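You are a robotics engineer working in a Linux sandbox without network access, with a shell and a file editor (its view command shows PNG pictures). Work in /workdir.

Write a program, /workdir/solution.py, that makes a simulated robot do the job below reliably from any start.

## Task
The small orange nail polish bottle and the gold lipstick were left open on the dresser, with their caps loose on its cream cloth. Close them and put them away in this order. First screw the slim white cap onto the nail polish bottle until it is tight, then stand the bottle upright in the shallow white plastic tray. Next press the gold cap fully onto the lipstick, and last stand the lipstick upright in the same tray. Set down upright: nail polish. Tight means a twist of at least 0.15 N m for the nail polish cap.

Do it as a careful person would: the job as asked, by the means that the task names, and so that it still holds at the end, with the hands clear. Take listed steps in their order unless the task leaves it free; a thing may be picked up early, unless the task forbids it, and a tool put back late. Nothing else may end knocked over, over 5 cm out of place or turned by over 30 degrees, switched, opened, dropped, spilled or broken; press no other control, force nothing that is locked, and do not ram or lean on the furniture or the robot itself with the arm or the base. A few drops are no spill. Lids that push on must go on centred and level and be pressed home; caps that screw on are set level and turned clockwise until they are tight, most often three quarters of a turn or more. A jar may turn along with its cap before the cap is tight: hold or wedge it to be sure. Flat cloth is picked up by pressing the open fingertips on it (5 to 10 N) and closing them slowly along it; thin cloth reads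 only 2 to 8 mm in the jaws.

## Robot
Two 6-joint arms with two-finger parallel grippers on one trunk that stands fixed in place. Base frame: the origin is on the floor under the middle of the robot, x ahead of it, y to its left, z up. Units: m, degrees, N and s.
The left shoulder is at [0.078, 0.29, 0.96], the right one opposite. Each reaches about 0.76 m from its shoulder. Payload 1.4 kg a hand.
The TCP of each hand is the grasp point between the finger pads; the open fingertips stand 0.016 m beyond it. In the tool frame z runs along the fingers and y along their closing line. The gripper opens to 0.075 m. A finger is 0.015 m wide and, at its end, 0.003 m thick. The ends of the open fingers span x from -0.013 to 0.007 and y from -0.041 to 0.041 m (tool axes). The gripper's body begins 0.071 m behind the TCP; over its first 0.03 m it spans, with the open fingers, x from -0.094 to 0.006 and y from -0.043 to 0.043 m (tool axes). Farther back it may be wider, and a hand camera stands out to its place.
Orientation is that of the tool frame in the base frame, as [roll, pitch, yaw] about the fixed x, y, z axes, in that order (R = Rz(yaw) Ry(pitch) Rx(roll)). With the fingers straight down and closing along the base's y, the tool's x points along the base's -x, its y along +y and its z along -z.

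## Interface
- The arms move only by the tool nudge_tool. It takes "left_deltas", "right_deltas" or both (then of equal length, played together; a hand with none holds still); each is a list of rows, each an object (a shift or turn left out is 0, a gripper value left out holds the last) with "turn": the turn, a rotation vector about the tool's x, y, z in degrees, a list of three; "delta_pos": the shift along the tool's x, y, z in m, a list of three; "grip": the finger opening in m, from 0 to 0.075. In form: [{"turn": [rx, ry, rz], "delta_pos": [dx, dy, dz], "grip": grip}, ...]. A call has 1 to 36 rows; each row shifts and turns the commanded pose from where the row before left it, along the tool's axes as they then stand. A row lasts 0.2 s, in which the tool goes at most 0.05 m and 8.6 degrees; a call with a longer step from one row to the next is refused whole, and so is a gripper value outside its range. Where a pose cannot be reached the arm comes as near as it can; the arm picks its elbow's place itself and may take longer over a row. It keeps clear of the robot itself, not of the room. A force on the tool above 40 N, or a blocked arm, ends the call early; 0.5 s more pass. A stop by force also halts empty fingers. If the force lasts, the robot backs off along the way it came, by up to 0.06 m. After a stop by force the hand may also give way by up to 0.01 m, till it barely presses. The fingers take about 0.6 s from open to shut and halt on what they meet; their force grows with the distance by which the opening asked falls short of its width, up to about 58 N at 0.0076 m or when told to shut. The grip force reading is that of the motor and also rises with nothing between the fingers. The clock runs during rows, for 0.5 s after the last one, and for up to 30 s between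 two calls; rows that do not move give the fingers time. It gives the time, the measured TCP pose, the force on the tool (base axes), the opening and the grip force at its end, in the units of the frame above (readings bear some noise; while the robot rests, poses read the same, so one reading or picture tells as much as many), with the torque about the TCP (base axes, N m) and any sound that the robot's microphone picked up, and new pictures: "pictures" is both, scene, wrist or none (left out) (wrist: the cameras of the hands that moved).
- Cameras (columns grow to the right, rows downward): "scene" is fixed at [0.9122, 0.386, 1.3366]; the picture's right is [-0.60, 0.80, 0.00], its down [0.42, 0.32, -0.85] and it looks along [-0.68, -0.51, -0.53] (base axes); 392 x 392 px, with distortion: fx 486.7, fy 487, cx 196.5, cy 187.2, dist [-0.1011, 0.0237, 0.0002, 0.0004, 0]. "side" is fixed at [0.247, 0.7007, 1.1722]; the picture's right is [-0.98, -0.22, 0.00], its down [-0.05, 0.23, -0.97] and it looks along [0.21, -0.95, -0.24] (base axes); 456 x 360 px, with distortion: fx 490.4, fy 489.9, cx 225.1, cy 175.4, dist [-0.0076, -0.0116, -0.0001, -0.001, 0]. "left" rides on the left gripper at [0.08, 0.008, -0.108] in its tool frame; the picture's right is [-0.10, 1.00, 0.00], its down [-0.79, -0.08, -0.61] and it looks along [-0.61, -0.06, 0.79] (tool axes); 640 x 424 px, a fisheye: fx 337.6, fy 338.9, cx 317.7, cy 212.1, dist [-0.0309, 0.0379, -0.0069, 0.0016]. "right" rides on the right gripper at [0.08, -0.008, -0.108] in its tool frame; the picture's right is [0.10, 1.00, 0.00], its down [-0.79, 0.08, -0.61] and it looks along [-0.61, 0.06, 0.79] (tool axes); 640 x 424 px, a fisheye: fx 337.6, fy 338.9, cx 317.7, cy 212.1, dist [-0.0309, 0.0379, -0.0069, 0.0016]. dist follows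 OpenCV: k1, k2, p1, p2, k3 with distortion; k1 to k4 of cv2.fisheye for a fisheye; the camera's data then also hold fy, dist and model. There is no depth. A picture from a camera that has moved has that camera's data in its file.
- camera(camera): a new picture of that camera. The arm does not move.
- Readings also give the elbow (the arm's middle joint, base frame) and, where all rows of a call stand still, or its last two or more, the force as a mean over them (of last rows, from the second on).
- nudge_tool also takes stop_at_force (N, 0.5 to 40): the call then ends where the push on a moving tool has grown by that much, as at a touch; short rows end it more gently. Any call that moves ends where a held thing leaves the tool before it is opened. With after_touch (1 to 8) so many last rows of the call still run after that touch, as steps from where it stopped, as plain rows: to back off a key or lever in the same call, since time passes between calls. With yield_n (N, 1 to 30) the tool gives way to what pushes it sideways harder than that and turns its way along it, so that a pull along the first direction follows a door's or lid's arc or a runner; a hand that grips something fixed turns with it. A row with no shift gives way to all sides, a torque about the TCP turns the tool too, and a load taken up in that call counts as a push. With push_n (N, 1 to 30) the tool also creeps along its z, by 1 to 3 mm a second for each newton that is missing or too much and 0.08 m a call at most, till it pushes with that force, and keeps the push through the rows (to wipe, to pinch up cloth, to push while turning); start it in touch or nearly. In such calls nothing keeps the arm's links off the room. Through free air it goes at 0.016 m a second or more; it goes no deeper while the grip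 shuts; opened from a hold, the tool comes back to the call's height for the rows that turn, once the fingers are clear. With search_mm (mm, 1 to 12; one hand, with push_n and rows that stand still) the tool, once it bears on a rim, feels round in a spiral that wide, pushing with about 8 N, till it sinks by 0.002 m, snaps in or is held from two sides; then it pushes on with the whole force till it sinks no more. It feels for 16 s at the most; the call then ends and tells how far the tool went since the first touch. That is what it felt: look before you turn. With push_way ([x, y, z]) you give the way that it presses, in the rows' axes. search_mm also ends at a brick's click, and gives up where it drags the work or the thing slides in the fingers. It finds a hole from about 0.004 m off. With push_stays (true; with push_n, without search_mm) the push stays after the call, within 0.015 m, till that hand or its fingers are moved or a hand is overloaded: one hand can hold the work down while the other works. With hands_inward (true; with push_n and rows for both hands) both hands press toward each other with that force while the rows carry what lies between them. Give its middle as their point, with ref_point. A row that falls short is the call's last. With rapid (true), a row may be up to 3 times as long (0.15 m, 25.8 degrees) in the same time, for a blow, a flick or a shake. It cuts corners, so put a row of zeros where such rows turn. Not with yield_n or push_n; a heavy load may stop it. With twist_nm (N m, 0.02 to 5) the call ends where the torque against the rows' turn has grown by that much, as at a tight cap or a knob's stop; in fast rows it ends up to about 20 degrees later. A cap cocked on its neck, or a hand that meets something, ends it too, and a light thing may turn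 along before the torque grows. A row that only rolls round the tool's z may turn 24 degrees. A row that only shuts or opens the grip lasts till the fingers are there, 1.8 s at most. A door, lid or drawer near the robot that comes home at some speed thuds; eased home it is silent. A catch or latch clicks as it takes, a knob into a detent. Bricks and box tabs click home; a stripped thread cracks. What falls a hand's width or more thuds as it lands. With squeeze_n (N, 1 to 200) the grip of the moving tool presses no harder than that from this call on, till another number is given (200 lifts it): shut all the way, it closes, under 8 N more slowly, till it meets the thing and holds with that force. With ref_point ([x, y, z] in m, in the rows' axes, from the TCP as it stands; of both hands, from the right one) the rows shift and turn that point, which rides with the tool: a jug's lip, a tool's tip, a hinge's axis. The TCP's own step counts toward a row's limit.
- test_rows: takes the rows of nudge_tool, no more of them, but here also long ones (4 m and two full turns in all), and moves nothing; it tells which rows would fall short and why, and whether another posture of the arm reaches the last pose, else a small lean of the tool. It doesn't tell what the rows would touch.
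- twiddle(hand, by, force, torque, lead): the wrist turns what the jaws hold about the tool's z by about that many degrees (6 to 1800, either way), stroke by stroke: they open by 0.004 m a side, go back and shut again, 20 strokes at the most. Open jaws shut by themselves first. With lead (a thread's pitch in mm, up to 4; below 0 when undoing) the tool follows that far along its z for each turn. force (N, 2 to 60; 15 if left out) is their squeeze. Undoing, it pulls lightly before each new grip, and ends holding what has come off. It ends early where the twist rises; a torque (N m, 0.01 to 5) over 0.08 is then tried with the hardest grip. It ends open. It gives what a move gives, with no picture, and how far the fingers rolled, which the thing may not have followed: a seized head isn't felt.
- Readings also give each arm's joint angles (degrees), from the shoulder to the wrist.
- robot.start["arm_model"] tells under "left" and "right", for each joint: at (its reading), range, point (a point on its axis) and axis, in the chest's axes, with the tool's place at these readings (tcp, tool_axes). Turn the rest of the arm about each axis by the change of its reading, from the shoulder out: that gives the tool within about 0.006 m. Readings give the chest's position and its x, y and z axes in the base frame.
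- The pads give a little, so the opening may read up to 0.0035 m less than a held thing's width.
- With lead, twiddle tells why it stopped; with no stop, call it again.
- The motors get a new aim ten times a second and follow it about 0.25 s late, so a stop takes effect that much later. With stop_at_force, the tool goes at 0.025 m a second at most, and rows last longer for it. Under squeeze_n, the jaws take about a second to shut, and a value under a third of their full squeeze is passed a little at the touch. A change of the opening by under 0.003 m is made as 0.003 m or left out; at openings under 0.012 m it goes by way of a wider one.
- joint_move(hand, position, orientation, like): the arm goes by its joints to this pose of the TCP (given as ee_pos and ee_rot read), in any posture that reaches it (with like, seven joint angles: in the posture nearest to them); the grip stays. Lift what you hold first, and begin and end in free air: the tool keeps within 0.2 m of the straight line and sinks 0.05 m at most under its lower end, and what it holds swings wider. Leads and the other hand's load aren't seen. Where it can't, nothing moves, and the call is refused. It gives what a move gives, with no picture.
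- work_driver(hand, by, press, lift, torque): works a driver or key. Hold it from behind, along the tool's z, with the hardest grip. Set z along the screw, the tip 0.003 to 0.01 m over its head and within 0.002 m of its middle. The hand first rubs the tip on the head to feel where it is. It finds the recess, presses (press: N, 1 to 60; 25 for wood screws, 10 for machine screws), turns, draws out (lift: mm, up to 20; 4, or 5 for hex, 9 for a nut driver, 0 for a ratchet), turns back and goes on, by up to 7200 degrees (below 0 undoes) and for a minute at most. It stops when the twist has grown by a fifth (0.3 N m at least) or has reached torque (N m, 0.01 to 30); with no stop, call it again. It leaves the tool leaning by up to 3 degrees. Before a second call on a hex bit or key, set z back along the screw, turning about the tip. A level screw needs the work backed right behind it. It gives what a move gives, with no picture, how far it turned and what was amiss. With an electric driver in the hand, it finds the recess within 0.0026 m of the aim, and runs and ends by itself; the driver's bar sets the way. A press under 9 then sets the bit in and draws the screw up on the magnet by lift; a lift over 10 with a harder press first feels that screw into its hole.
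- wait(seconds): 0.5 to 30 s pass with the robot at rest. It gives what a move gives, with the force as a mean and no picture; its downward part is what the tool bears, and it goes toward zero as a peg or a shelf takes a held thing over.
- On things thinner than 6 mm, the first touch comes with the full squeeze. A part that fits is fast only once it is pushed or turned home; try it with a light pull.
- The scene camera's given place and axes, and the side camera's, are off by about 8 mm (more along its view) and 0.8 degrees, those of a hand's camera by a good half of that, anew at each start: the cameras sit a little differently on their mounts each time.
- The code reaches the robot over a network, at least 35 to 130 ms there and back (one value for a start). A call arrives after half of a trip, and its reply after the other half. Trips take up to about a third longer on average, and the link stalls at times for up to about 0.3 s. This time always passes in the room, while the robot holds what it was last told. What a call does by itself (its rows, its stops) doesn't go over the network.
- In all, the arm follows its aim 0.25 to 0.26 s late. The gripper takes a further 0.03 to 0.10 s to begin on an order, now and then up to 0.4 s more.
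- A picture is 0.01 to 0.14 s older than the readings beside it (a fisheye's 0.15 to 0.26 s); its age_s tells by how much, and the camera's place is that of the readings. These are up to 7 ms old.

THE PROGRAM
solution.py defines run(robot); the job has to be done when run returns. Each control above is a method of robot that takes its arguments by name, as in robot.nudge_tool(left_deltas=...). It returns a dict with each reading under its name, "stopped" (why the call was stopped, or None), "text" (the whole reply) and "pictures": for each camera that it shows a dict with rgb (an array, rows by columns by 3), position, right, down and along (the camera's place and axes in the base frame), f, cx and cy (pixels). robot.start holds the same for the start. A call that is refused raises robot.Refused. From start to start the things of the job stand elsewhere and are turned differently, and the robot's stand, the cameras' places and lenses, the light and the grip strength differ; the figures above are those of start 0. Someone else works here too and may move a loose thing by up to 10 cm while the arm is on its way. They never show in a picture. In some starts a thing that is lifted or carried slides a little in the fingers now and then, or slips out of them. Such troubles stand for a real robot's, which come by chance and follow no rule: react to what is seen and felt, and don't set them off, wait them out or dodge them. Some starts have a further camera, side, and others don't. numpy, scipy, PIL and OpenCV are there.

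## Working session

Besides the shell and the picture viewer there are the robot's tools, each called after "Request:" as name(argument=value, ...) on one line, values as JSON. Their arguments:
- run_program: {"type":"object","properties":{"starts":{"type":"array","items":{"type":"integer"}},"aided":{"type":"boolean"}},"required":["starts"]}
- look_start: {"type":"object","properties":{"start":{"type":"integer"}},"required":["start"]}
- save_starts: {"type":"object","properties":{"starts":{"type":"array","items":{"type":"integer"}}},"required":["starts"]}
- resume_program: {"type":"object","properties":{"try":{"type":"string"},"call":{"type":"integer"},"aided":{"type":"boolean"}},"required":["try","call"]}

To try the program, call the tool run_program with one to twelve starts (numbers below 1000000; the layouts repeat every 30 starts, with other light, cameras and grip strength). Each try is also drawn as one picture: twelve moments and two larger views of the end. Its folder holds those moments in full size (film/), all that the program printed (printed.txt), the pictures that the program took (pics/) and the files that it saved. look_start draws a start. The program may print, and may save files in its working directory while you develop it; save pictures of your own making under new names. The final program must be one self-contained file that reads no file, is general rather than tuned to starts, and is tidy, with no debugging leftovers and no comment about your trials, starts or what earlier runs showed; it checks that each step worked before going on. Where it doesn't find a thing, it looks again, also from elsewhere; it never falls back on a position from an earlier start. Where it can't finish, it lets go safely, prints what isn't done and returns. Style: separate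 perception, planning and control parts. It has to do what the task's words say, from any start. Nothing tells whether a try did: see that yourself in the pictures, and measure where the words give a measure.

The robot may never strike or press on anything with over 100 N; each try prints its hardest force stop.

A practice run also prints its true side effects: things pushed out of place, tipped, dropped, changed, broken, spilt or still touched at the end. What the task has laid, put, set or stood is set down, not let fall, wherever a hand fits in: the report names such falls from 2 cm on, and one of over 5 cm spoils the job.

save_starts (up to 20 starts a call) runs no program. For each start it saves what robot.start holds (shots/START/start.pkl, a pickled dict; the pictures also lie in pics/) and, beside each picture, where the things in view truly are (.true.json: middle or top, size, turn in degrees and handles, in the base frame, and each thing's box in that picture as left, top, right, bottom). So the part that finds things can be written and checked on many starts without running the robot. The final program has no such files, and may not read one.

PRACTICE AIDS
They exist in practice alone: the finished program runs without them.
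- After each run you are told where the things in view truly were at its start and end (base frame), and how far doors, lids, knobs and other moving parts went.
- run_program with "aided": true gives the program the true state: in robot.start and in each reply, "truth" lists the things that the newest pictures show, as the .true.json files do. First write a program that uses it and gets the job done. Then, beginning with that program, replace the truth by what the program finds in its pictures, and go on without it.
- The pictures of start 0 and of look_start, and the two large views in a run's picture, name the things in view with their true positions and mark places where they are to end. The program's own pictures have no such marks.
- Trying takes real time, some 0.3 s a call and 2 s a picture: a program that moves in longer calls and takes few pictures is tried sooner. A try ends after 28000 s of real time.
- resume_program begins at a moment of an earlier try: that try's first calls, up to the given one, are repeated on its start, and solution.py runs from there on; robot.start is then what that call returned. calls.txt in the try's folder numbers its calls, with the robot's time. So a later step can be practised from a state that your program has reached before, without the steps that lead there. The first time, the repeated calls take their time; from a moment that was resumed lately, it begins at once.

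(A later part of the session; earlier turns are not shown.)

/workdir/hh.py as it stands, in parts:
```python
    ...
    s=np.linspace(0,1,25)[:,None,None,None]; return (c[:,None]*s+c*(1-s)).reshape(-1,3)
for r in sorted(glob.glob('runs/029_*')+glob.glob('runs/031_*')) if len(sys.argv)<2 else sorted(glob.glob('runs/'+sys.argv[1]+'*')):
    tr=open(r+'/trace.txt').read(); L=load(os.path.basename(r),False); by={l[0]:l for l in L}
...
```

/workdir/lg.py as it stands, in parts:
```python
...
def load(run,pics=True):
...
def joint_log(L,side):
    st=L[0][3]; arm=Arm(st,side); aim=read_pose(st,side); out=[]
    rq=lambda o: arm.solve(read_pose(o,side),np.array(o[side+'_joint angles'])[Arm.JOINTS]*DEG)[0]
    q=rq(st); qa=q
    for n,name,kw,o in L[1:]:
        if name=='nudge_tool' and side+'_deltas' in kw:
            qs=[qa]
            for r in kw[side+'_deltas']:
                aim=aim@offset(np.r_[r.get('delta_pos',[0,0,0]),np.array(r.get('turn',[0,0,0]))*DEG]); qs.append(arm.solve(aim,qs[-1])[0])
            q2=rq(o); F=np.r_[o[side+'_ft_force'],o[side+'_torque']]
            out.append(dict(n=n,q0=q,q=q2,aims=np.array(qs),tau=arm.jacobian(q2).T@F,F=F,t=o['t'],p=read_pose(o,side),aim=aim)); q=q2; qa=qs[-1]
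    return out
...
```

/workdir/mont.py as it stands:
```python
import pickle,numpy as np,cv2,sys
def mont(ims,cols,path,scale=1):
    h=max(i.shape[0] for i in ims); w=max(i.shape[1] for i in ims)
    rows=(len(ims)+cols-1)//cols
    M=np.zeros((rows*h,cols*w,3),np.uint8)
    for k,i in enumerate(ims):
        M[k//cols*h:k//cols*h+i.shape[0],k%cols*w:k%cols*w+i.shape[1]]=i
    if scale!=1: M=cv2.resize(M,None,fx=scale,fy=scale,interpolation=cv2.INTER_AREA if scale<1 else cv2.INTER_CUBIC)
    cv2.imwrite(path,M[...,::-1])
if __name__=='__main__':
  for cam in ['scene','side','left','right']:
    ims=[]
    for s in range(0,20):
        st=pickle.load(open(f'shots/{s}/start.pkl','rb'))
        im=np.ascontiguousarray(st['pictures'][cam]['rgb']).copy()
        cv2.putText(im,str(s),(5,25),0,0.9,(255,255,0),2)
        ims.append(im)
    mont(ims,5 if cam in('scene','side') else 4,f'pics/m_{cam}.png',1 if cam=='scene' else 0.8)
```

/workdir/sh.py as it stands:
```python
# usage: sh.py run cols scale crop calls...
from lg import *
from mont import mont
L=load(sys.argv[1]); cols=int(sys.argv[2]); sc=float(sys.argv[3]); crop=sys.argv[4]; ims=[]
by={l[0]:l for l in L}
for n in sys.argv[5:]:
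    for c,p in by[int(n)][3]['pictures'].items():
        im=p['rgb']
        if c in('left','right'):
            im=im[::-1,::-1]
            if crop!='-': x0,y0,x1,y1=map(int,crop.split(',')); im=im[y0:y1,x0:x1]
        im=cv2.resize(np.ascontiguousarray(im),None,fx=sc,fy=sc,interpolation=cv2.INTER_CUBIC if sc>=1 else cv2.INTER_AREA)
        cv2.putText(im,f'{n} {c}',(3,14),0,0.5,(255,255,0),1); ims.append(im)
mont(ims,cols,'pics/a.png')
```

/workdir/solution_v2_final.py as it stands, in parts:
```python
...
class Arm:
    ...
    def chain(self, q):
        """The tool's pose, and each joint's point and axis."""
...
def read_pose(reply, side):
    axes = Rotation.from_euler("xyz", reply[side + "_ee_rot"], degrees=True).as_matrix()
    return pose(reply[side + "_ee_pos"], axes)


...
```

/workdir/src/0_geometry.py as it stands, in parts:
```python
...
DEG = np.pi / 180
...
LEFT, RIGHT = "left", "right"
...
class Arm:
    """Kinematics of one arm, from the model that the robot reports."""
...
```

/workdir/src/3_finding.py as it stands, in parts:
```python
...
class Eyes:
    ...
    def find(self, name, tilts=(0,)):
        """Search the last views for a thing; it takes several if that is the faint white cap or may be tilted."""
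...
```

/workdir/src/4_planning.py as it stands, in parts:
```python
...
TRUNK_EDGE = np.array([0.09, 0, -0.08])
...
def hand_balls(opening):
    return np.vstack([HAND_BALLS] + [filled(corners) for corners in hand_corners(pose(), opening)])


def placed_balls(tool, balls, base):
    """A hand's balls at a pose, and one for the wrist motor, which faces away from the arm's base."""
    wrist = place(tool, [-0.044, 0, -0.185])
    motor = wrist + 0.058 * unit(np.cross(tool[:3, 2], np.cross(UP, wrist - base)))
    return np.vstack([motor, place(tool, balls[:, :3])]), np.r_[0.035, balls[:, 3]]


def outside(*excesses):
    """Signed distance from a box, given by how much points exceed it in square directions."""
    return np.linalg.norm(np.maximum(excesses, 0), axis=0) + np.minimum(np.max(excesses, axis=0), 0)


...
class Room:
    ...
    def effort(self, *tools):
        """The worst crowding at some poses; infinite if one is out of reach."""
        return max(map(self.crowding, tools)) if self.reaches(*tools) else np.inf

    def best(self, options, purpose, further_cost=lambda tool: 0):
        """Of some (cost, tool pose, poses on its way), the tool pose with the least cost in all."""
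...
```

```bash
cd /workdir && cat > hg.py <<'EOF'
from lg import *
from scipy.spatial.distance import cdist
rows=[]; HB={}
def hb(w):
    k=round(w,2)
    if k not in HB: HB[k]=hand_balls(k)
    return HB[k]
for r in sorted(glob.glob('runs/029_*')+glob.glob('runs/031_*')):
    L=load(os.path.basename(r),False); st=L[0][3]; arms={h:Arm(st,h) for h in(LEFT,RIGHT)}; best=[]; tr=[]
    for n,name,kw,o in L[1:]:
        if name!='nudge_tool': continue
        (a,ra),(b,rb)=[placed_balls(read_pose(o,h),hb(o[h+'_width']),arms[h].base) for h in(LEFT,RIGHT)]
        g1=(cdist(a[ra>0],b)-ra[ra>0][:,None]-rb); g2=(cdist(b[rb>0],a)-rb[rb>0][:,None]-ra); g=min(g1.min(),g2.min())
        who=('l%d'%g1.min(1).argmin() if g1.min()<g2.min() else 'r%d'%g2.min(1).argmin())
        t=(outside(*(a-arms[LEFT].base-TRUNK_EDGE).T[::2])-ra)
        msg=[l[l.find('(row'):] for l in o['text'].split('\n') if 'out of reach' in l]
        if msg: print(r[5:],n,'gap %.0f %s trunk %.0f b%d'%(g*1e3,who,t.min()*1e3,t.argmin()),msg,(arms[LEFT].chain(np.array(o['left_joint angles'])[Arm.JOINTS]*DEG)[1][2:]*1e3).round().astype(int).tolist())
        best.append((round(g*1e3),n,who)); tr.append((round(t.min()*1e3),n,int(t.argmin())))
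    print('  ',r[5:],sorted(best)[:2],sorted(tr)[:1])
print(arms[LEFT].base)
EOF
OMP_NUM_THREADS=1 python3 hg.py; grep -n "met something" -B3 runs/031_start201/printed.txt; grep -B6 -m1 "== get_clear" runs/031_start201/trace.txt | cut -c1-220
```

```text
   029_start140 [(14, 88, 'r12'), (14, 89, 'r12')] [(154, 182, 179)]
   029_start146 [(34, 160, 'r3'), (39, 93, 'r12')] [(100, 159, 10)]
   029_start148 [(39, 40, 'l3'), (40, 39, 'l3')] [(157, 40, 11)]
   029_start149 [(26, 167, 'r4'), (41, 203, 'l11')] [(129, 166, 182)]
   029_start150 [(26, 199, 'l4'), (29, 196, 'l3')] [(37, 157, 11)]
   029_start151 [(31, 197, 'r4'), (42, 112, 'r12')] [(44, 193, 11)]
029_start152 10 gap 45 l11 trunk 266 b11 ['(row 12: the arm would meet the other arm; short by 0.012 m and 1.0 degrees)'] [[181, 207, 1189], [379, 55, 1223], [433, 13, 1175], [416, 22, 1126]]
   029_start152 [(34, 78, 'r12'), (34, 79, 'r12')] [(165, 13, 178)]
   029_start153 [(32, 191, 'r5'), (37, 126, 'r12')] [(97, 187, 10)]
   029_start154 [(34, 197, 'r5'), (37, 190, 'r1')] [(130, 265, 11)]
   029_start155 [(33, 200, 'r5'), (33, 259, 'l5')] [(131, 315, 11)]
   029_start156 [(32, 169, 'r4'), (40, 107, 'r12')] [(128, 168, 10)]
   029_start157 [(23, 221, 'l6'), (26, 218, 'l5')] [(124, 176, 182)]
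   031_start200 [(15, 98, 'r12'), (15, 99, 'r12')] [(127, 206, 182)]
   031_start201 [(30, 168, 'r3'), (32, 148, 'l1')] [(105, 167, 10)]
031_start202 253 gap 19 r4 trunk 154 b179 ['(row 1: the arm would meet the other arm; short by 0.017 m and 2.0 degrees)'] [[52, 308, 1222], [227, 129, 1186], [277, 78, 1143], [267, 89, 1093]]
031_start202 256 gap 19 r4 trunk 154 b179 ['(row 1: the arm would meet the other arm; short by 0.004 m and 1.0 degrees)'] [[52, 308, 1222], [227, 129, 1186], [277, 78, 1143], [267, 89, 1093]]
   031_start202 [(19, 253, 'r4'), (19, 255, 'r4')] [(112, 250, 182)]
   031_start213 [(30, 204, 'r4'), (35, 197, 'r1')] [(119, 203, 182)]
   031_start214 [(39, 233, 'r5'), (41, 228, 'r1')] [(96, 88, 10)]
   031_start215 [(37, 149, 'r1'), (37, 151, 'r1')] [(120, 155, 182)]
   031_start216 [(35, 180, 'r4'), (41, 107, 'r11')] [(127, 176, 10)]
   031_start217 [(34, 201, 'l0'), (40, 239, 'l1')] [(123, 185, 182)]
   031_start218 [(26, 165, 'r4'), (41, 160, 'r1')] [(121, 164, 182)]
031_start219 162 gap 59 r12 trunk 10 b11 ["(row 5: the arm would meet the robot's body; short by 0.005 m and 2.0 degrees)"] [[97, 180, 1202], [129, 77, 974], [153, 1, 999], [184, -5, 956]]
031_start219 166 gap 71 r12 trunk 9 b11 ["(row 2: the arm would meet the robot's body; short by 0.005 m and 0.0 degrees)"] [[97, 182, 1203], [129, 77, 975], [152, 1, 1001], [183, -5, 959]]
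   031_start219 [(29, 56, 'l1'), (30, 55, 'l1')] [(9, 166, 11)]
   031_start220 [(47, 46, 'l2'), (47, 47, 'l2')] [(96, 62, 10)]
[0.06 0.3  0.92]
1:Trying to set the gold cap on the lipstick: the left hand has met something
[189] l settle t277.5 (723 90 821 az-18 p53) err [-0.1  1.4 -6.3] F[1.7, -0.5, -0.2] w0.0409
[190]    see l B(-); L(0.47) 641 -27 826/0 d1,-20,-9/0; G(0.11) 723 88 815/0 d5,-23,-9/0; W(-)
[193] l settle t281.8 (724 87 827 az-18 p53) err [ 0.9 -1.6  0.2] F[-1.0, -0.6, 0.9] w0.0409
[194] l grip t282.8 (726 87 829 az-18 p54)  F[2.6, -1.0, 1.5] w0.0174
[195]    SLID? G left
[195]    see l B(-); L(0.63) 641 -28 826/0 d1,-21,-9/0; G(0.70) 722 88 824/1 d7,-13,-1/2; W(-)
[196] == get_clear cpu 24
```

```bash
cd /workdir && python3 - <<'EOF'
from lg import *
L=load('031_start201',False)
for e in joint_log(L,LEFT):
    if 180<=e['n']<=200: print(e['n'],len(e['aims']),'q',(e['q']/DEG).round(1),'aim-q',((e['aims'][-1]-e['q'])/DEG).round(1),'dq',((e['q']-e['q0'])/DEG).round(1),(e['p'][:3,3]*1e3).round(),e['F'][:3])
print(Arm(L[0][3],LEFT).limits/DEG)
for n,name,kw,o in L[195:200]: print(n,name,o['text'][:150].replace('\n','|'))
EOF
awk '/== stow_bottle/{f=1} f{print; n++} n>75{exit}' runs/031_start217/trace.txt | sed -e 's/; L(.*; W/; W/' | cut -c1-190
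```

```text
181 2 q [ 43.2   9.5 103.3  39.4  93.4  -2.3] aim-q [-0.2  0.3 -0.3  0.4  0.  -0.1] dq [ 0.   0.3 -0.6  0.4  0.1  0.3] [349.  44. 948.] [-3.   2.6 -0.6]
182 24 q [17.  58.1 54.9 16.9 93.  -1.9] aim-q [-0.2  0.8 -0.4 -0.3  0.2  0.1] dq [-26.1  48.6 -48.4 -22.5  -0.3   0.4] [684. 119. 872.] [-6.5  2.3  0. ]
184 7 q [16.8 65.5 46.9 17.1 93.  -2.4] aim-q [-0.1  0.8 -0.2 -0.4 -0.  -0.2] dq [-0.2  7.4 -8.   0.2 -0.1 -0.5] [702. 117. 846.] [-8.4  3.1 -0.1]
185 4 q [17.  65.5 47.1 16.5 93.1 -2.2] aim-q [-0.  -0.1  0.8 -0.9  0.   0.1] dq [ 0.2  0.   0.2 -0.6  0.1  0.2] [702. 115. 845.] [ 4.3 -1.6  0.6]
187 9 q [16.3 79.  24.2 25.8 92.9 -2.4] aim-q [ 0.4  1.6 -2.1  1.3 -0.   0. ] dq [ -0.6  13.5 -23.    9.3  -0.2  -0.2] [726. 115. 828.] [-5.6  2.6  1.5]
188 5 q [16.7 79.9 23.1 26.6 92.9 -2.3] aim-q [ 0.3  0.2  0.4 -0.1  0.2  0.2] dq [ 0.4  1.  -1.   0.8 -0.   0.1] [723. 111. 822.] [ 2.  -0.5 -0.2]
189 15 q [16.8 80.2 22.8 26.9 92.9 -2.4] aim-q [ 0.3 -0.9  1.5 -1.   0.1  0.1] dq [ 0.1  0.3 -0.3  0.3 -0.  -0. ] [722. 111. 820.] [ 1.7 -0.5 -0.2]
191 5 q [16.9 80.7 20.8 28.1 92.9 -2.2] aim-q [ 0.2  1.2 -1.4  0.7  0.2  0.2] dq [ 0.1  0.5 -2.1  1.2  0.1  0.2] [723. 109. 826.] [ 2.6 -0.1  0.9]
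192 4 q [16.8 80.5 22.4 26.9 92.9 -2.2] aim-q [ 0.1  1.1 -2.3  1.5  0.3  0.1] dq [-0.1 -0.2  1.7 -1.1  0.  -0. ] [722. 110. 820.] [-3.2  0.3  0.2]
193 5 q [16.9 82.5 16.9 30.  92.9 -2.2] aim-q [ 0.1 -0.9  3.4 -1.7  0.2 -0.1] dq [ 0.1  2.  -5.5  3.1  0.   0. ] [724. 108. 828.] [-1.  -0.6  0.9]
194 2 q [16.9 81.7 18.4 28.7 93.1 -2.3] aim-q [ 0.2 -0.2  1.9 -0.3  0.1  0. ] dq [-0.1 -0.7  1.5 -1.4  0.2 -0.1] [726. 109. 829.] [ 2.6 -1.   1.5]
196 5 q [17.1 81.2 17.4 31.8 93.1 -2.2] aim-q [-0.1 -0.4 -2.4  1.   0.1 -0.1] dq [ 0.2 -0.6 -1.   3.2  0.   0. ] [719. 108. 834.] [-0.8 -0.4 -2.9]
199 2 q [16.9 80.8 19.3 30.6 93.1 -2.2] aim-q [ 0.1  0.  -4.3  2.2  0.1 -0. ] dq [-0.1 -0.4  1.9 -1.3 -0.  -0. ] [719. 110. 829.] [-1.1 -0.3 -0.8]
200 7 q [17.  69.8 29.2 31.4 93.  -2.2] aim-q [ -0.1  13.1 -27.2  16.7   0.1  -0.1] dq [  0.1 -11.    9.9   0.8  -0.1   0. ] [707. 112. 884.] [ 8.2 -2.4 -0.8]
[[-148.  173.]
 [ -88.  118.]
 [   2.  175.]
 [ -88.   88.]
 [   2.  178.]
 [-118.  118.]]
195 camera taken
196 nudge_tool t: 284.6|left_ee_pos: [0.7192, 0.1085, 0.8342]|left_ee_rot: [174.3, 49.4, 159.5]|left_ft_force: [-0.8, -0.4, -2.9]|left_torque: [0.0, -0.05, -0.03]|le
197 nudge_tool t: 288.5|left_ee_pos: [0.7188, 0.1052, 0.8322]|left_ee_rot: [174.4, 49.4, 159.4]|left_ft_force: [-0.3, -0.2, -2.9]|left_torque: [-0.05, -0.07, -0.01]|
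198 joint_move t: 289.4|left_ee_pos: [0.7192, 0.1101, 0.8289]|left_ee_rot: [174.4, 49.2, 159.6]|left_ft_force: [-2.8, 1.6, 0.9]|left_torque: [-0.06, -0.09, 0.0]|left
199 nudge_tool t: 290.2|left_ee_pos: [0.7192, 0.1101, 0.8291]|left_ee_rot: [174.3, 49.2, 159.6]|left_ft_force: [-1.1, -0.3, -0.8]|left_mean force: [-0.79, 0.53, -0.8
[163] == stow_bottle cpu 17
[164]    plan r take the white cap (346 -47 915 az41 p4) crowd 0.00 [ 8.6 15.8  2.9 13.   2.9  9.4]
[165] r grip t235.3 (347 -51 957 az12 p1)  F[-1.7, -1.0, -0.7] w0.0335
[165]    route 3 [10.8 17.1  4.7 18.5  1.3  9.3  0.1] ['L', 'G', 'tray', 'dres']
[166] r go t239.7 (342 -49 978 az41 p4) err [-1.9  0.5 -2.3] F[-3.9, -4.0, -3.4] w0.0335
[167]    see r B(0.79) 346 -49 878/2 d2,-5,-3/1; W(0.93) 347 -49 910/2 d2,-5,-2/1
[169] r settle t243.1 (346 -49 943 az42 p2) err [ 0.   0.6 -1.1] F[3.9, 3.1, 0.6] w0.0335
[170]    see r B(0.80) 346 -48 878/3 d2,-4,-3/1; W(0.77) 347 -48 910/2 d2,-4,-2/1
[173] r settle t250.6 (349 -49 917 az41 p2) err [ 1.7 -1.2  3.9] F[3.9, 1.2, 5.1] w0.0335
[174]    see r B(0.81) 343 -46 869/4 d0,-4,-3/3; W(0.80) 346 -46 900/4 d1,-3,-3/3
[178] r settle t258.8 (349 -49 909 az41 p3) err [ 2.8 -2.4  4.4] F[2.1, -1.0, 6.4] w0.0335
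[179] r grip t260.2 (346 -44 905 az42 p4)  F[-0.3, -1.1, 3.7] w0.0133
[180]    see r B(0.93) 343 -44 862/4 d1,-5,-3/5; W(0.71) 345 -44 894/4 d-0,-4,-2/5
[181] l grip t261.6 (340 -37 855 az-78 p83)  F[-1.3, 1.6, -0.8] w0.05
[183]    see r B(0.88) 346 -45 858/4 d0,-5,-2/4; W(0.90) 348 -45 889/4 d0,-5,-2/4
[184]    see l B(0.34) 347 -44 856/4 d1,-4,-4/4; W(-)
[185] l grip t265.0 (332 0 872 az-78 p84)  F[0.2, -1.6, -4.1] w0.0749
[185]    plan r bring the nail polish bottle to its place (363 -82 876 az36 p5) crowd 0.00 [ 7.  15.3  1.4  1.7  1.1  8.9]
[185]    plan l look on (289 52 950 az-47 p30) crowd 0.00 [12.5 18.5  5.5 18.2  7.4  7.3  1.2]
[186] l go t270.5 (291 52 950 az-47 p30) err [ 1.9 -0.2 -0.8] F[-1.6, 3.0, -1.4] w0.0749
[187]    see l B(1.01) 347 -44 855/3 d1,-4,-5/4; W(0.40) 349 -44 887/3 d1,-4,-4/4
[187]    tray 1 0.60 [389. -56. 795.] ([0.388, -0.049, 0.819], 187)
[187]    plan r bring the nail polish bottle to its place (365 -83 876 az36 p4) crowd 0.00 [ 7.  15.2  1.4  1.7  0.9  9.   1.7]
[187]    route 1 [ 7.5 15.   0.1  3.1  1.1  9.2  0.8] ['L', 'G', 'tray', 'dres']
[188] !! None stopped in row 6 (right hand): the held thing left the tool; the commanded pose is now the measured one
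[188] == get_clear cpu 21
[189] r grip t274.5 (365 -83 916 az36 p4)  F[0.2, -0.3, 0.7] w0.0
[189]    plan r rest (224 -205 1000 az30 p15) crowd 0.00 [12.3 20.5 28.6 11.6  8.4 23.5  1.8  8.   3.2]
[190] r go t277.9 (224 -203 999 az30 p15) err [-0.2  1.8 -0.9] F[0.8, 2.5, 1.6] w0.0
[190] == get_clear cpu 21
[190]    plan l rest (224 205 1000 az-30 p15) crowd 0.00 [17.5 20.6 23.6 17.2 11.4 33.4 12.6  7.7  7.1]
[191] l go t281.0 (222 206 1003 az-30 p16) err [-1.9  0.6  2.7] F[0.3, -1.3, -1.9] w0.0749
[191] == stow_bottle cpu 21
[191]    plan r rest (224 -205 1000 az30 p15) crowd 0.00 [12.3 20.5 28.6 11.6  8.4 23.5  1.8  8.   7.1]
[192] r go t282.6 (224 -206 1001 az30 p15) err [-0.4 -0.6  1. ] F[-0.7, -0.1, -2.3] w0.0
[193] l go t286.7 (484 103 987 az-30 p27) err [-1.6  1.8 -2.8] F[-5.7, 3.1, -2.5] w0.0749
[194]    see l L(0.98) 533 -3 829/0 d1,-4,-6/0; G(1.06) 650 117 818/0 d2,-4,-6/0
[195] l go t289.6 (519 204 949 az-25 p35) err [-0.4  1.8 -1.1] F[3.9, -1.8, 1.9] w0.0749
[196]    see l L(0.97) 533 -3 829/0 d1,-4,-6/0; G(1.06) 650 117 819/0 d2,-4,-5/0
[196]    search B 2 0.00 None None true [[0.381, -0.115, 0.829], 61, 196]
[197] l go t294.4 (430 12 969 az-49 p25) err [-0.5  1.2 -0.9] F[-1.1, 1.9, 0.1] w0.0749
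[198]    see l L(1.00) 533 -3 829/0 d1,-4,-6/0; G(1.07) 649 118 819/0 d1,-3,-5/0
[198]    search B 3 0.81 [ 380. -127.  819.] az-131 tilt65 true [[0.381, -0.115, 0.829], 61, 198]
[198]    see l B(1.00) 380 -125 821/60 d-1,-10,-8/61; W(0.83) 361 -146 837/60 d-2,-11,-7/61
[198] == stand_up cpu 26
[198]    plan r take the fallen nail polish bottle (382 -122 827 az49 p16) crowd 0.86 [ 4.4 13.   0.2  1.3  0.6  8.9]
[198]    plan l take the fallen nail polish bottle (381 -120 830 az-131 p26) crowd 0.61 [ 5.5 13.7  0.2  1.3  0.9  6.7]
[198]    plan r rest (224 -205 1000 az30 p15) crowd 0.00 [11.6 20.4 28.5 10.4  8.4 23.4  1.8  8.   4.6]
[199] r go t299.6 (225 -204 997 az30 p14) err [ 0.4  0.9 -3. ] F[-1.1, 0.4, 2.3] w0.0
[200] l grip t300.6 (430 14 968 az-49 p25)  F[-3.7, 3.7, -1.6] w0.0428
[201] l go t306.0 (369 -100 881 az-130 p26) err [-2.1  0.2 -2.9] F[-2.2, 3.7, 1.4] w0.0428
[202]    see l B(0.89) 379 -123 823/59 d-2,-8,-6/61; W(0.96) 361 -143 840/59 d-2,-8,-4/61
[204] l settle t309.1 (376 -107 854 az-131 p27) err [ 0.3 -1.4  0.8] F[-1.7, 1.2, 2.0] w0.0428
[205]    see l B(0.91) 380 -123 822/58 d-1,-8,-7/61; W(0.95) 361 -143 839/58 d-2,-8,-5/61
[208] l settle t316.4 (380 -117 829 az-131 p27) err [-0.3  0.9  3.8] F[0.3, 0.6, 5.1] w0.0428
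[209]    see l B(0.73) 379 -123 823/59 d-2,-8,-6/61; W(0.92) 361 -143 840/59 d-2,-7,-4/61
[212] l settle t320.3 (381 -118 829 az-131 p27) err [0.8 0.  2.7] F[0.2, -1.2, 4.9] w0.0428
[213] l grip t325.9 (383 -119 829 az-131 p27)  F[0.8, -2.6, 4.4] w0.0313
[214]    see l B(0.31) 381 -125 824/64 d-1,-11,-9/69; W(0.24) 357 -141 838/64 d-7,-5,-6/69
[215]    plan l bring the nail polish bottle to its place (477 94 826 az-26 p73) crowd 0.00 [4.5 7.9 1.3 1.3 5.2 6.6 7.7]
[215]    route 3 [3.  7.7 0.1 3.  1.2 7.2 0.9] ['L', 'G', 'tray', 'dres']
[216] == get_clear cpu 31
[216]    plan r rest (224 -205 1000 az30 p15) crowd 0.00 [20.5 28.5  8.4 23.5  1.8  8.   7.5]
[217] r go t339.7 (224 -205 1001 az29 p15) err [-0.4 -0.1  1.3] F[1.7, 0.5, 0.5] w0.0
[217] == get_clear cpu 32
[219] l grip t341.4 (486 99 876 az-26 p78)  F[-3.2, 2.1, 1.9] w0.0295
[220] == stow_bottle cpu 32
[221]    plan r take the white cap (499 93 916 az42 p36) crowd 0.00 [ 4.7  7.7  4.6 12.9  2.8 12.4]
[222] r grip t345.9 (224 -205 1002 az29 p15)  F[2.1, -0.1, 0.7] w0.0338
[222]    route 1 [ 6.5 12.3  5.4 20.2  1.9  8.4 -0.1] ['L', 'G', 'tray', 'dres']
[223] == get_clear cpu 33
[224]    plan r rest (224 -205 1000 az30 p15) crowd 0.00 [20.5 28.5  8.2 23.5  1.8  7.9  7.9]
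[224]    route 1 [ 6.7 13.   5.1 19.7  1.9  8.3  0.4] ['L', 'G', 'tray', 'dres']
[226] r go t356.8 (223 -204 998 az30 p15) err [-1.4  0.6 -2.1] F[0.3, 0.3, 1.2] w0.0338
[226] == get_clear cpu 33
[227] l grip t357.7 (492 103 872 az-25 p71)  F[-0.1, 0.4, -3.0] w0.0292
```

View /workdir/runs/031_start217/film.png

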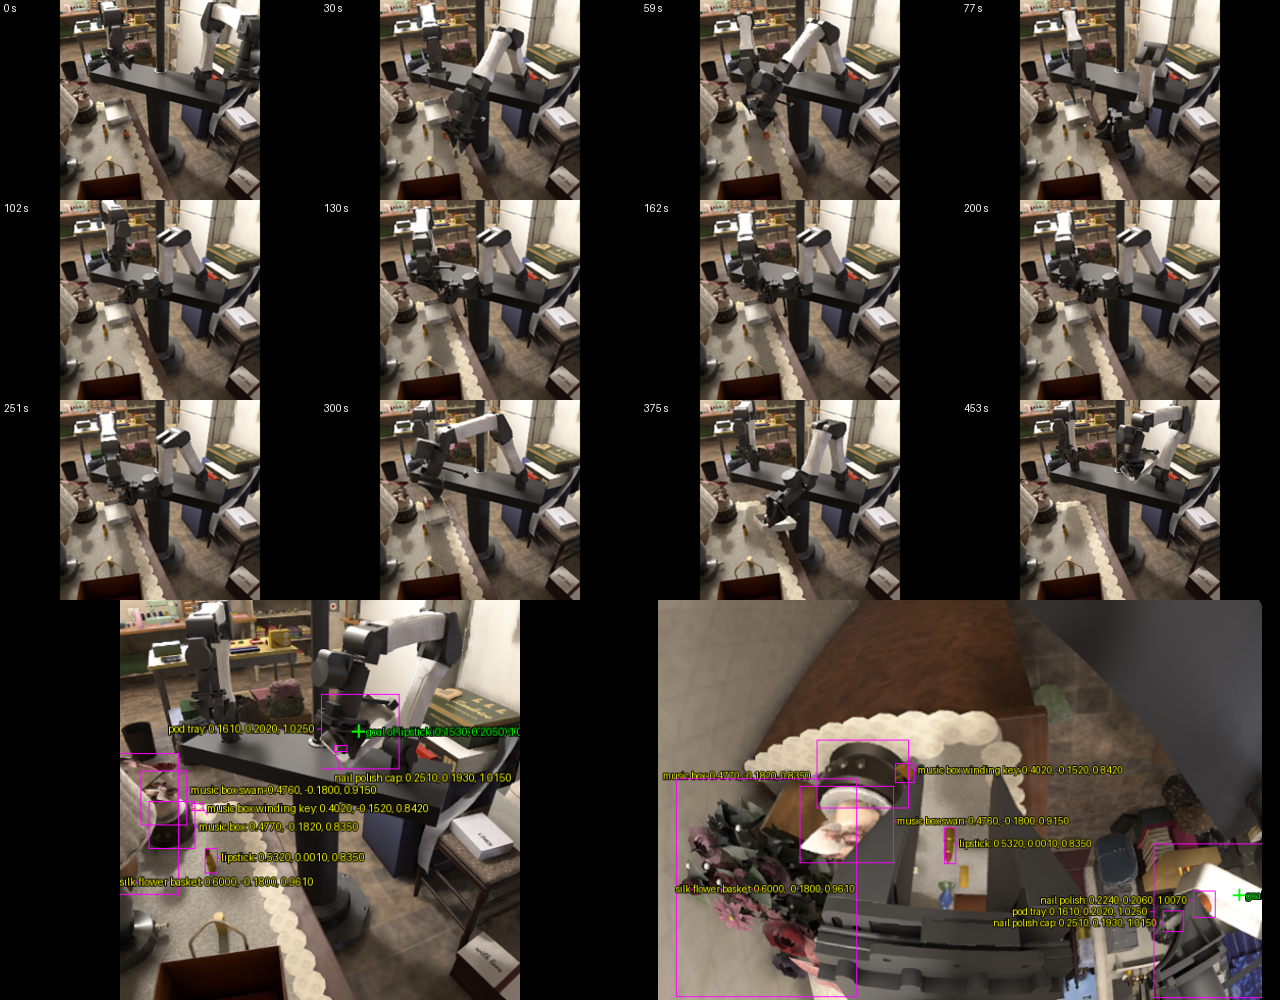

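```bash
cd /workdir && grep -l "left the tool" runs/*/printed.txt runs/*/trace.txt; grep -h "left the tool" runs/02*/printed.txt | cut -c1-120; echo; awk '/INJECTED/{f=1} f{print; n++} n>50{exit}' runs/031_start219/trace.txt | grep -E "search|r go" | cut -c1-190; echo;  awk '/INJECTED/{f=1} f{print; n++} n>110{exit}' runs/031_start220/trace.txt | grep -vE "plan . rest|get_clear" | sed -e 's/; L(.*; W/; W/' -e 's/F\[.*//' | grep -v "see l L" | cut -c1-170
```

```text
runs/013_start0/printed.txt
runs/026_start1/printed.txt
runs/030_start200/printed.txt
runs/031_start217/printed.txt
runs/031_start220/printed.txt
runs/026_start1/trace.txt
runs/031_start217/trace.txt
runs/031_start220/trace.txt
Trying to stand the nail polish in the tray: stopped in row 6 (right hand): the held thing left the tool; the commanded 

[175] r go t273.4 (222 -205 1002 az30 p15) err [-2.1  0.4  1.7] F[1.7, 1.1, 1.8] w0.0
[177] r go t278.4 (227 -206 998 az29 p15) err [ 2.2 -0.6 -2.4] F[-0.4, 0.2, 2.1] w0.0
[181]    search B 2 0.00 None None true [[0.375, -0.085, 0.828], 0, 181]
[183]    search B 3 0.62 [371. -69. 825.] az72 tilt25 true [[0.375, -0.085, 0.828], 0, 183]
[185]    search B 3 0.63 [369. -69. 825.] az96 tilt25 true [[0.375, -0.085, 0.828], 0, 185]
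[187]    search B 3 0.62 [369. -69. 825.] az96 tilt25 true [[0.375, -0.085, 0.828], 0, 187]
[189]    search B 3 0.67 [372. -69. 826.] az86 tilt45 true [[0.375, -0.085, 0.828], 0, 189]
[191] r go t316.0 (386 -71 908 az36 p12) err [-1.6 -1.6  0.3] F[-2.7, -2.3, -0.7] w0.0
[192]    search B 3 0.52 [372. -72. 826.] az72 tilt25 true [[0.375, -0.085, 0.828], 0, 192]
[193] r go t320.8 (396 -76 907 az63 p12) err [ 1.1  0.  -0.7] F[-5.5, -2.8, -0.9] w0.0
[194]    search B 3 0.48 [369. -75. 826.] az-115 tilt45 true [[0.375, -0.085, 0.828], 0, 194]
[195] r go t327.7 (368 -56 907 az-5 p12) err [-0.5 -1.2 -0.1] F[3.3, 2.6, 0.4] w0.0
[196]    search B 3 0.38 [369. -78. 826.] az168 tilt25 true [[0.375, -0.085, 0.828], 0, 196]
[197] r go t333.6 (225 -205 1002 az30 p16) err [0.6 0.1 1.9] F[1.3, 1.4, 2.1] w0.0
[199] r go t336.9 (226 -205 997 az30 p14) err [ 1.2  0.1 -2.6] F[-0.9, -1.0, 0.0] w0.0

[63] INJECTED DROP ('nail polish bottle', 'left', 0, 0.7)
[64] r go t109.7 (224 -206 1001 az30 p15) err [-0.7 -0.4  0.7] 
[65] l grip t110.5 (369 -85 904 az-39 p86)  
[66] l go t115.2 (226 203 997 az-30 p15) err [ 1.6 -2.3 -3. ] 
[66] == screw cpu 14
[67] r go t116.8 (224 -205 998 az30 p14) err [-0.3 -0.1 -1.5] 
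[68] l go t120.9 (487 101 993 az-30 p27) err [1.  0.1 2.6] 
[70] l go t123.8 (521 203 953 az-25 p36) err [0.9 0.8 3.4] 
[71]    search B 2 0.76 [425. -71. 817.] az100 tilt90 true [[0.426, -0.079, 0.819], 93, 71]
[71]    see l B(0.95) 426 -71 817/89 d-0,8,-2/93; W(-)
[71] == stand_up cpu 16
[71]    plan r take the fallen nail polish bottle (424 -75 832 az98 p12) crowd 0.26 [ 5.6 12.4  0.5  1.4  0.9 10.6]
[71]    plan l take the fallen nail polish bottle (425 -73 832 az73 p12) crowd 0.28 [ 4.8 10.   0.5  1.4  2.5 11.3]
[72] r go t127.3 (225 -204 1001 az30 p16) err [0.7 0.7 1.1] 
[73] l grip t128.4 (520 202 953 az-25 p36)  
[74] l go t134.4 (416 -66 891 az72 p12) err [-0.4  0.3  1.8] 
[75]    see l B(0.65) 425 -65 819/89 d-1,14,0/93; W(0.23) 421 -31 820/89 d-10,81,2/93
[77] l settle t137.7 (419 -64 859 az71 p12) err [-0.2 -0.8  1.1] 
[78]    see l B(0.59) 426 -65 819/89 d-0,14,0/93; W(0.13) 422 -31 820/89 d-9,81,2/93
[80] l settle t141.3 (425 -70 830 az71 p12) err [ 0.9 -1.9  1.6] 
[81]    see l B(0.63) 426 -65 819/89 d-0,14,0/93; W(-0.13) 422 -31 820/89 d-9,81,2/93
[84] l settle t145.1 (425 -68 829 az71 p12) err [ 0.1 -0.1  0.7] 
[85] l grip t146.5 (425 -67 829 az71 p12)  
[86]    see l B(0.58) 428 -69 819/85 d6,14,-1/93; W(-0.14) 439 -36 822/85 d24,81,4/93
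[87]    plan l bring the nail polish bottle to its place (473 32 835 az-33 p80) crowd 0.00 [4.3 8.6 1.1 1.3 5.2 5.9 6.9]
[87]    route 3 [3.5 8.1 0.5 3.9 2.8 6.5 2. ] ['L', 'G', 'tray', 'dres']
[88] !! None stopped in row 6 (left hand): the held thing left the tool; the commanded pose is now the measured one
[89] r go t155.6 (224 -205 998 az30 p15) err [-0.1 -0.3 -1.5] 
[90] l grip t156.4 (421 -65 919 az71 p11)  
[91] l go t162.4 (223 205 1001 az-30 p15) err [-1.7  0.   1.4] 
[91] == screw cpu 22
[92] r go t163.9 (224 -206 999 az30 p15) err [-0.2 -0.9 -0.6] 
[93] l go t168.0 (485 100 985 az-30 p26) err [-1.  -0.9 -4.8] 
[95] l go t170.8 (521 204 951 az-25 p35) err [1.  1.5 1. ] 
[96]    search B 2 0.22 [423. -39. 824.] az-175 tilt65 true [[0.4, -0.047, 0.819], 93, 96]
[97] l go t175.5 (430 11 968 az-50 p25) err [-0.3  0.8 -2.1] 
[98]    search B 3 0.61 [408. -38. 827.] az72 tilt45 true [[0.4, -0.047, 0.819], 93, 98]
[99] l go t179.9 (428 128 979 az-35 p17) err [-3.2  1.8 -1. ] 
[100]    search B 3 0.54 [405. -45. 823.] az55 tilt65 true [[0.4, -0.047, 0.819], 93, 100]
[101] l go t184.4 (478 58 949 az-20 p35) err [ 2.3 -1.5 -1.3] 
[102]    search B 3 0.59 [405. -51. 815.] az-130 tilt90 true [[0.4, -0.047, 0.819], 93, 102]
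[103] l go t190.1 (577 254 959 az-45 p39) err [-0.5 -1.  -0.8] 
[104]    search B 3 0.56 [402. -51. 815.] az-120 tilt90 true [[0.4, -0.047, 0.819], 93, 104]
[105] l go t197.0 (224 204 1001 az-30 p16) err [-0.7 -0.9  1.3] 
[105]    plan r look on (384 -121 911 az29 p12) crowd 0.00 [ 3.2  9.4 16.   2.1  2.8 11.8  1.2  9.8  6.6]
[105]    plan r look on (395 -130 911 az69 p12) crowd 0.01 [ 3.3  9.  15.5  2.3  2.8 11.8  0.9 11.6  6. ]
[105]    plan r look on (367 -104 911 az-11 p12) crowd 0.00 [ 3.2  9.4 16.   2.2  2.5 11.8  1.3  9.   5.4]
[106] r go t200.4 (378 -123 906 az29 p11) err [-5.7 -2.3 -4.7] 
[107]    see r L(0.96) 558 -39 833/0 d2,0,-2/0; G(0.86) 654 74 823/0 d1,2,-1/0
[107]    search B 3 0.67 [405. -51. 815.] az-130 tilt90 true [[0.4, -0.047, 0.819], 93, 107]
[108] r go t205.5 (392 -131 906 az69 p11) err [-2.5 -1.6 -4.5] 
[109]    see r L(0.98) 558 -38 834/0 d2,1,-1/0; G(0.99) 655 75 823/0 d2,3,-1/0
[109]    search B 3 0.79 [402. -45. 815.] az-130 tilt90 true [[0.4, -0.047, 0.819], 93, 109]
[109]    see r B(0.96) 401 -45 817/93 d1,2,-2/93; W(0.86) 379 -72 816/93 d2,1,-2/93
[109] == stand_up cpu 37
[109]    plan r take the fallen nail polish bottle (403 -43 827 az50 p10) crowd 0.47 [ 4.6 10.5  0.3  1.3  3.6  9. ]
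[109]    plan l take the fallen nail polish bottle (404 -42 826 az-130 p0) crowd 0.46 [ 6.  10.7  0.3  1.3  1.7  8.5]
[110] r go t211.8 (223 -207 1000 az31 p14) err [-1.3 -1.4  0.4] 
[111] l grip t213.0 (223 205 1001 az-30 p16)  
[112] l go t218.9 (404 -39 884 az-129 p0) err [ 0.3  2.9 -0.9] 
[113]    see l B(0.84) 401 -47 819/93 d1,-0,0/93; W(0.72) 379 -74 818/93 d2,-1,-0/93
[115] l settle t222.1 (403 -43 854 az-130 p0) err [0.1 1.3 1.3] 
[116]    see l B(0.83) 401 -48 820/93 d1,-1,1/93; W(0.74) 379 -74 818/93 d2,-1,0/93
[118] l settle t225.7 (406 -44 823 az-130 p0) err [2.8 0.5 0.9] 
[119]    see l B(0.68) 401 -48 820/93 d1,-1,1/93; W(0.70) 379 -74 818/93 d2,-1,-0/93
[122] l settle t229.5 (403 -45 823 az-130 p0) err [-0.5  0.   0.8] 
[123] l grip t235.0 (403 -44 823 az-130 p0)  
[124]    see l B(0.67) 401 -48 820/92 d1,0,1/93; W(0.84) 378 -74 819/92 d-0,-1,1/93
[125]    plan l bring the nail polish bottle to its place (642 228 828 az-19 p92) crowd 0.00 [13.3  6.8  8.8  1.3  3.9 11.4 12.8]
[125]    route 2 [3.9 3.9 0.  3.3 1.4 9.5 2.3] ['L', 'G', 'tray', 'dres']
[127] l go t248.9 (640 226 842 az-20 p92) err [-2.  -1.4 -0.9] 
[128]    see l B(-0.11) 643 226 846/1 d2,3,-2/1; W(0.21) 643 225 881/1 d2,2,-1/1
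[129]    see r B(-); W(-)
[130]    see l B(-0.01) 639 241 845/1 d-2,18,-3/1; W(0.53) 639 242 880/1 d-2,19,-2/1
[131]    see r B(-); W(-)
[134] l settle t256.9 (649 220 838 az-19 p93) err [2.3 4.4 8.7] 
[135] l sink t260.9 (651 220 838 az-19 p96) err [ 2.   0.3 15.2] 
[136] l grip t261.9 (648 220 825 az-19 p94)  
[138]    see l B(0.03) 651 232 822/0 d-4,16,-5/0; W(-0.19) 651 232 856/0 d-4,16,-5/0
[139]    see r B(-); W(-)
[140]    see l B(0.00) 651 232 822/0 d-4,16,-5/0; W(0.13) 651 232 856/0 d-4,16,-5/0
[141]    see r B(-); W(-)
[142] r go t265.9 (225 -204 1001 az30 p15) err [0.2 0.9 0.6] 
[143] l go t271.6 (223 206 997 az-30 p14) err [-1.   1.3 -3.5] 
[143] == screw cpu 45
```

View /workdir/runs/031_start220/film.png

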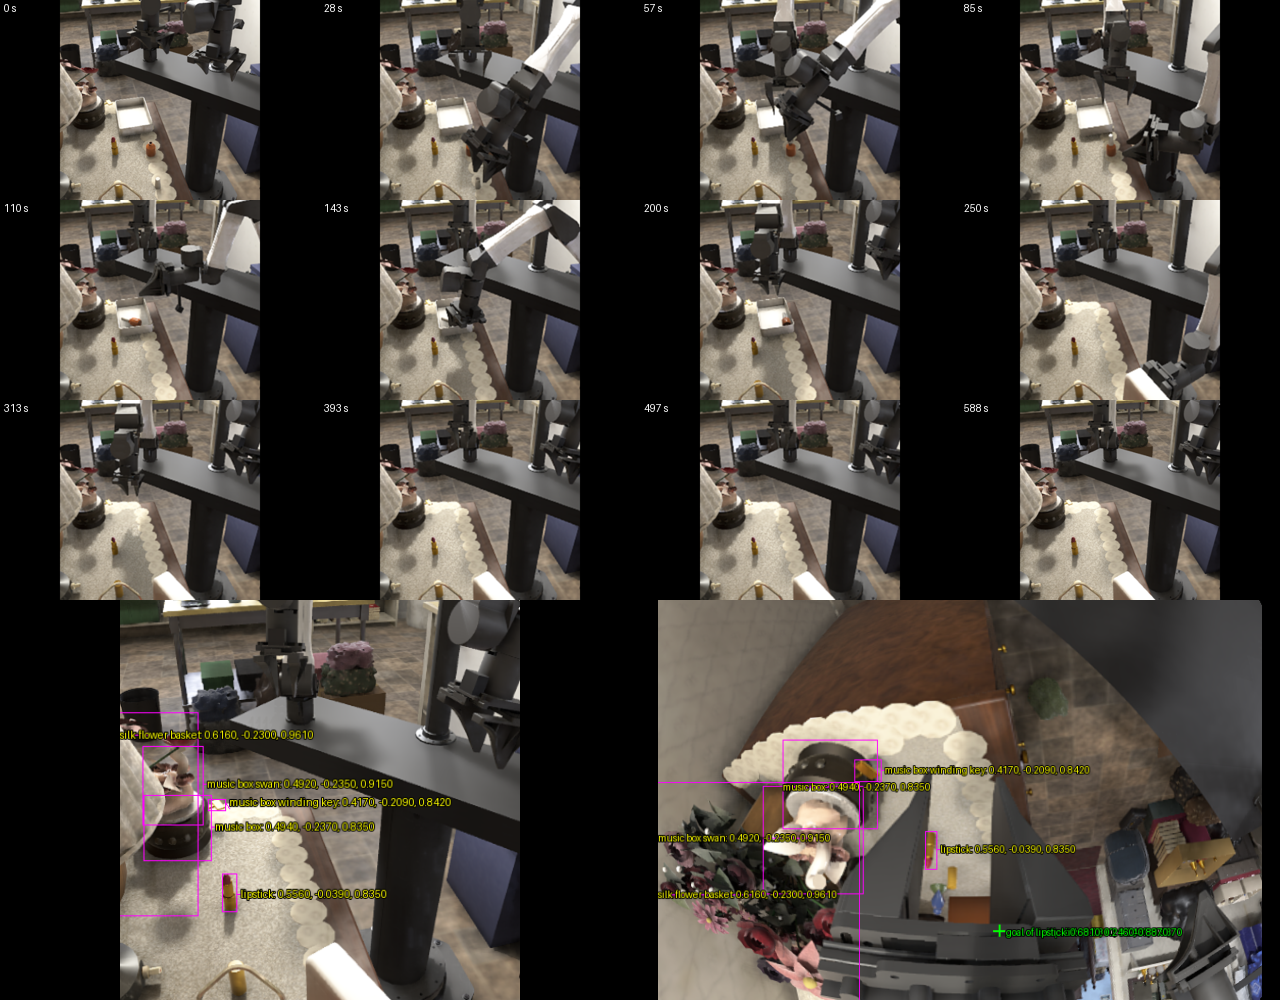

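```bash
cd /workdir && OMP_NUM_THREADS=1 python3 sh.py 031_start219 3 0.8 - 183 192 196 && cp pics/a.png pics/b.png && OMP_NUM_THREADS=1 python3 sh.py 031_start220 3 0.8 - 98 107 109 && cp pics/a.png pics/c.png; for s in 213 214 215 216 218; do echo "## $s"; awk '/INJECTED/{f=1} f{print; n++} n>70{exit}' runs/031_start$s/trace.txt | grep -E "search|fallen|lay the|bring|== [scp]" | cut -c1-150| head -12; done; python3 -c "
import cv2,numpy as np
cv2.imwrite('pics/a.png',np.vstack([cv2.imread('pics/b.png'),cv2.imread('pics/c.png')]))"
```

```text
## 213
[33] == cap_bottle cpu 8
[38]    search W 2 1.01 [543.  11. 815.] az0 tilt0 true [[0.553, 0.014, 0.818], 0, 38]
[50]    plan l bring the white cap to its place (458 -57 901 az-42 p41) crowd 0.00 [ 5.9 10.   2.6 10.   5.1  9.8]
[66] == screw cpu 15
## 214
[32] == cap_bottle cpu 8
[37]    search W 2 1.05 [535. 147. 808.] az10 tilt90 true [[0.541, 0.141, 0.809], 94, 37]
[37] == stand_up cpu 11
[37]    plan l take the fallen white cap (534 149 824 az13 p12) crowd 0.08 [ 5.2  7.6  3.8  5.8  0.7  3.3 14.4]
[43] == cap_bottle cpu 13
[43] == stand_up cpu 13
[43]    plan l take the fallen white cap (537 143 821 az10 p10) crowd 0.11 [ 4.4  6.6  3.7  4.3  0.7  2.7 13.7]
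[58]    plan l lay the white cap down (527 77 830 az49 p13) crowd 0.00 [ 2.2  3.3  4.6  2.9  1.2  2.1 14.5  6.9]
[64] == stand_up cpu 16
[64]    plan r take the fallen white cap (526 74 822 az49 p30) crowd 0.11 [ 1.5  2.7  5.4  1.2  0.7  3.2 13.3]
[64]    plan l take the fallen white cap (529 82 824 az49 p16) crowd 0.10 [ 2.7  4.4  3.3  4.6  0.7  3.  15.5]
[80]    plan l bring the white cap to its place (510 116 830 az-22 p80) crowd 0.00 [2.8 6.8 6.3 2.6 1.2 6.2 6.4 8.5]
## 215
[190] == cap_lipstick cpu 24
[196]    search G 2 1.03 [625.  38. 824.] az0 tilt0 true [[0.631, 0.039, 0.824], 0, 196]
[208]    plan l bring the gold cap to its place (539 -72 935 az-38 p53) crowd 0.00 [ 8.4  8.1  3.6 12.9  1.2 13.3]
[238] == press cpu 32
## 216
[215] == cap_lipstick cpu 27
[221]    search G 2 1.03 [615.  24. 821.] az0 tilt0 true [[0.627, 0.027, 0.824], 0, 221]
[234]    plan l bring the gold cap to its place (563 -78 934 az-37 p45) crowd 0.02 [10.5 10.2  4.4 12.7  0.9 14.7]
## 218
[257] == stow_lipstick cpu 32
[262]    search L 2 0.97 [454.   1. 829.] az0 tilt0 true [[0.455, -0.001, 0.835], 0, 262]
[274]    plan l bring the lipstick to its place (403 -44 867 az-45 p47) crowd 0.00 [2.5 2.4 1.6 1.7 3.4 6.5]
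[276]    plan l bring the lipstick to its place (403 -41 867 az-45 p47) crowd 0.00 [2.6 2.6 1.6 1.8 3.5 6.5 2.9]
```

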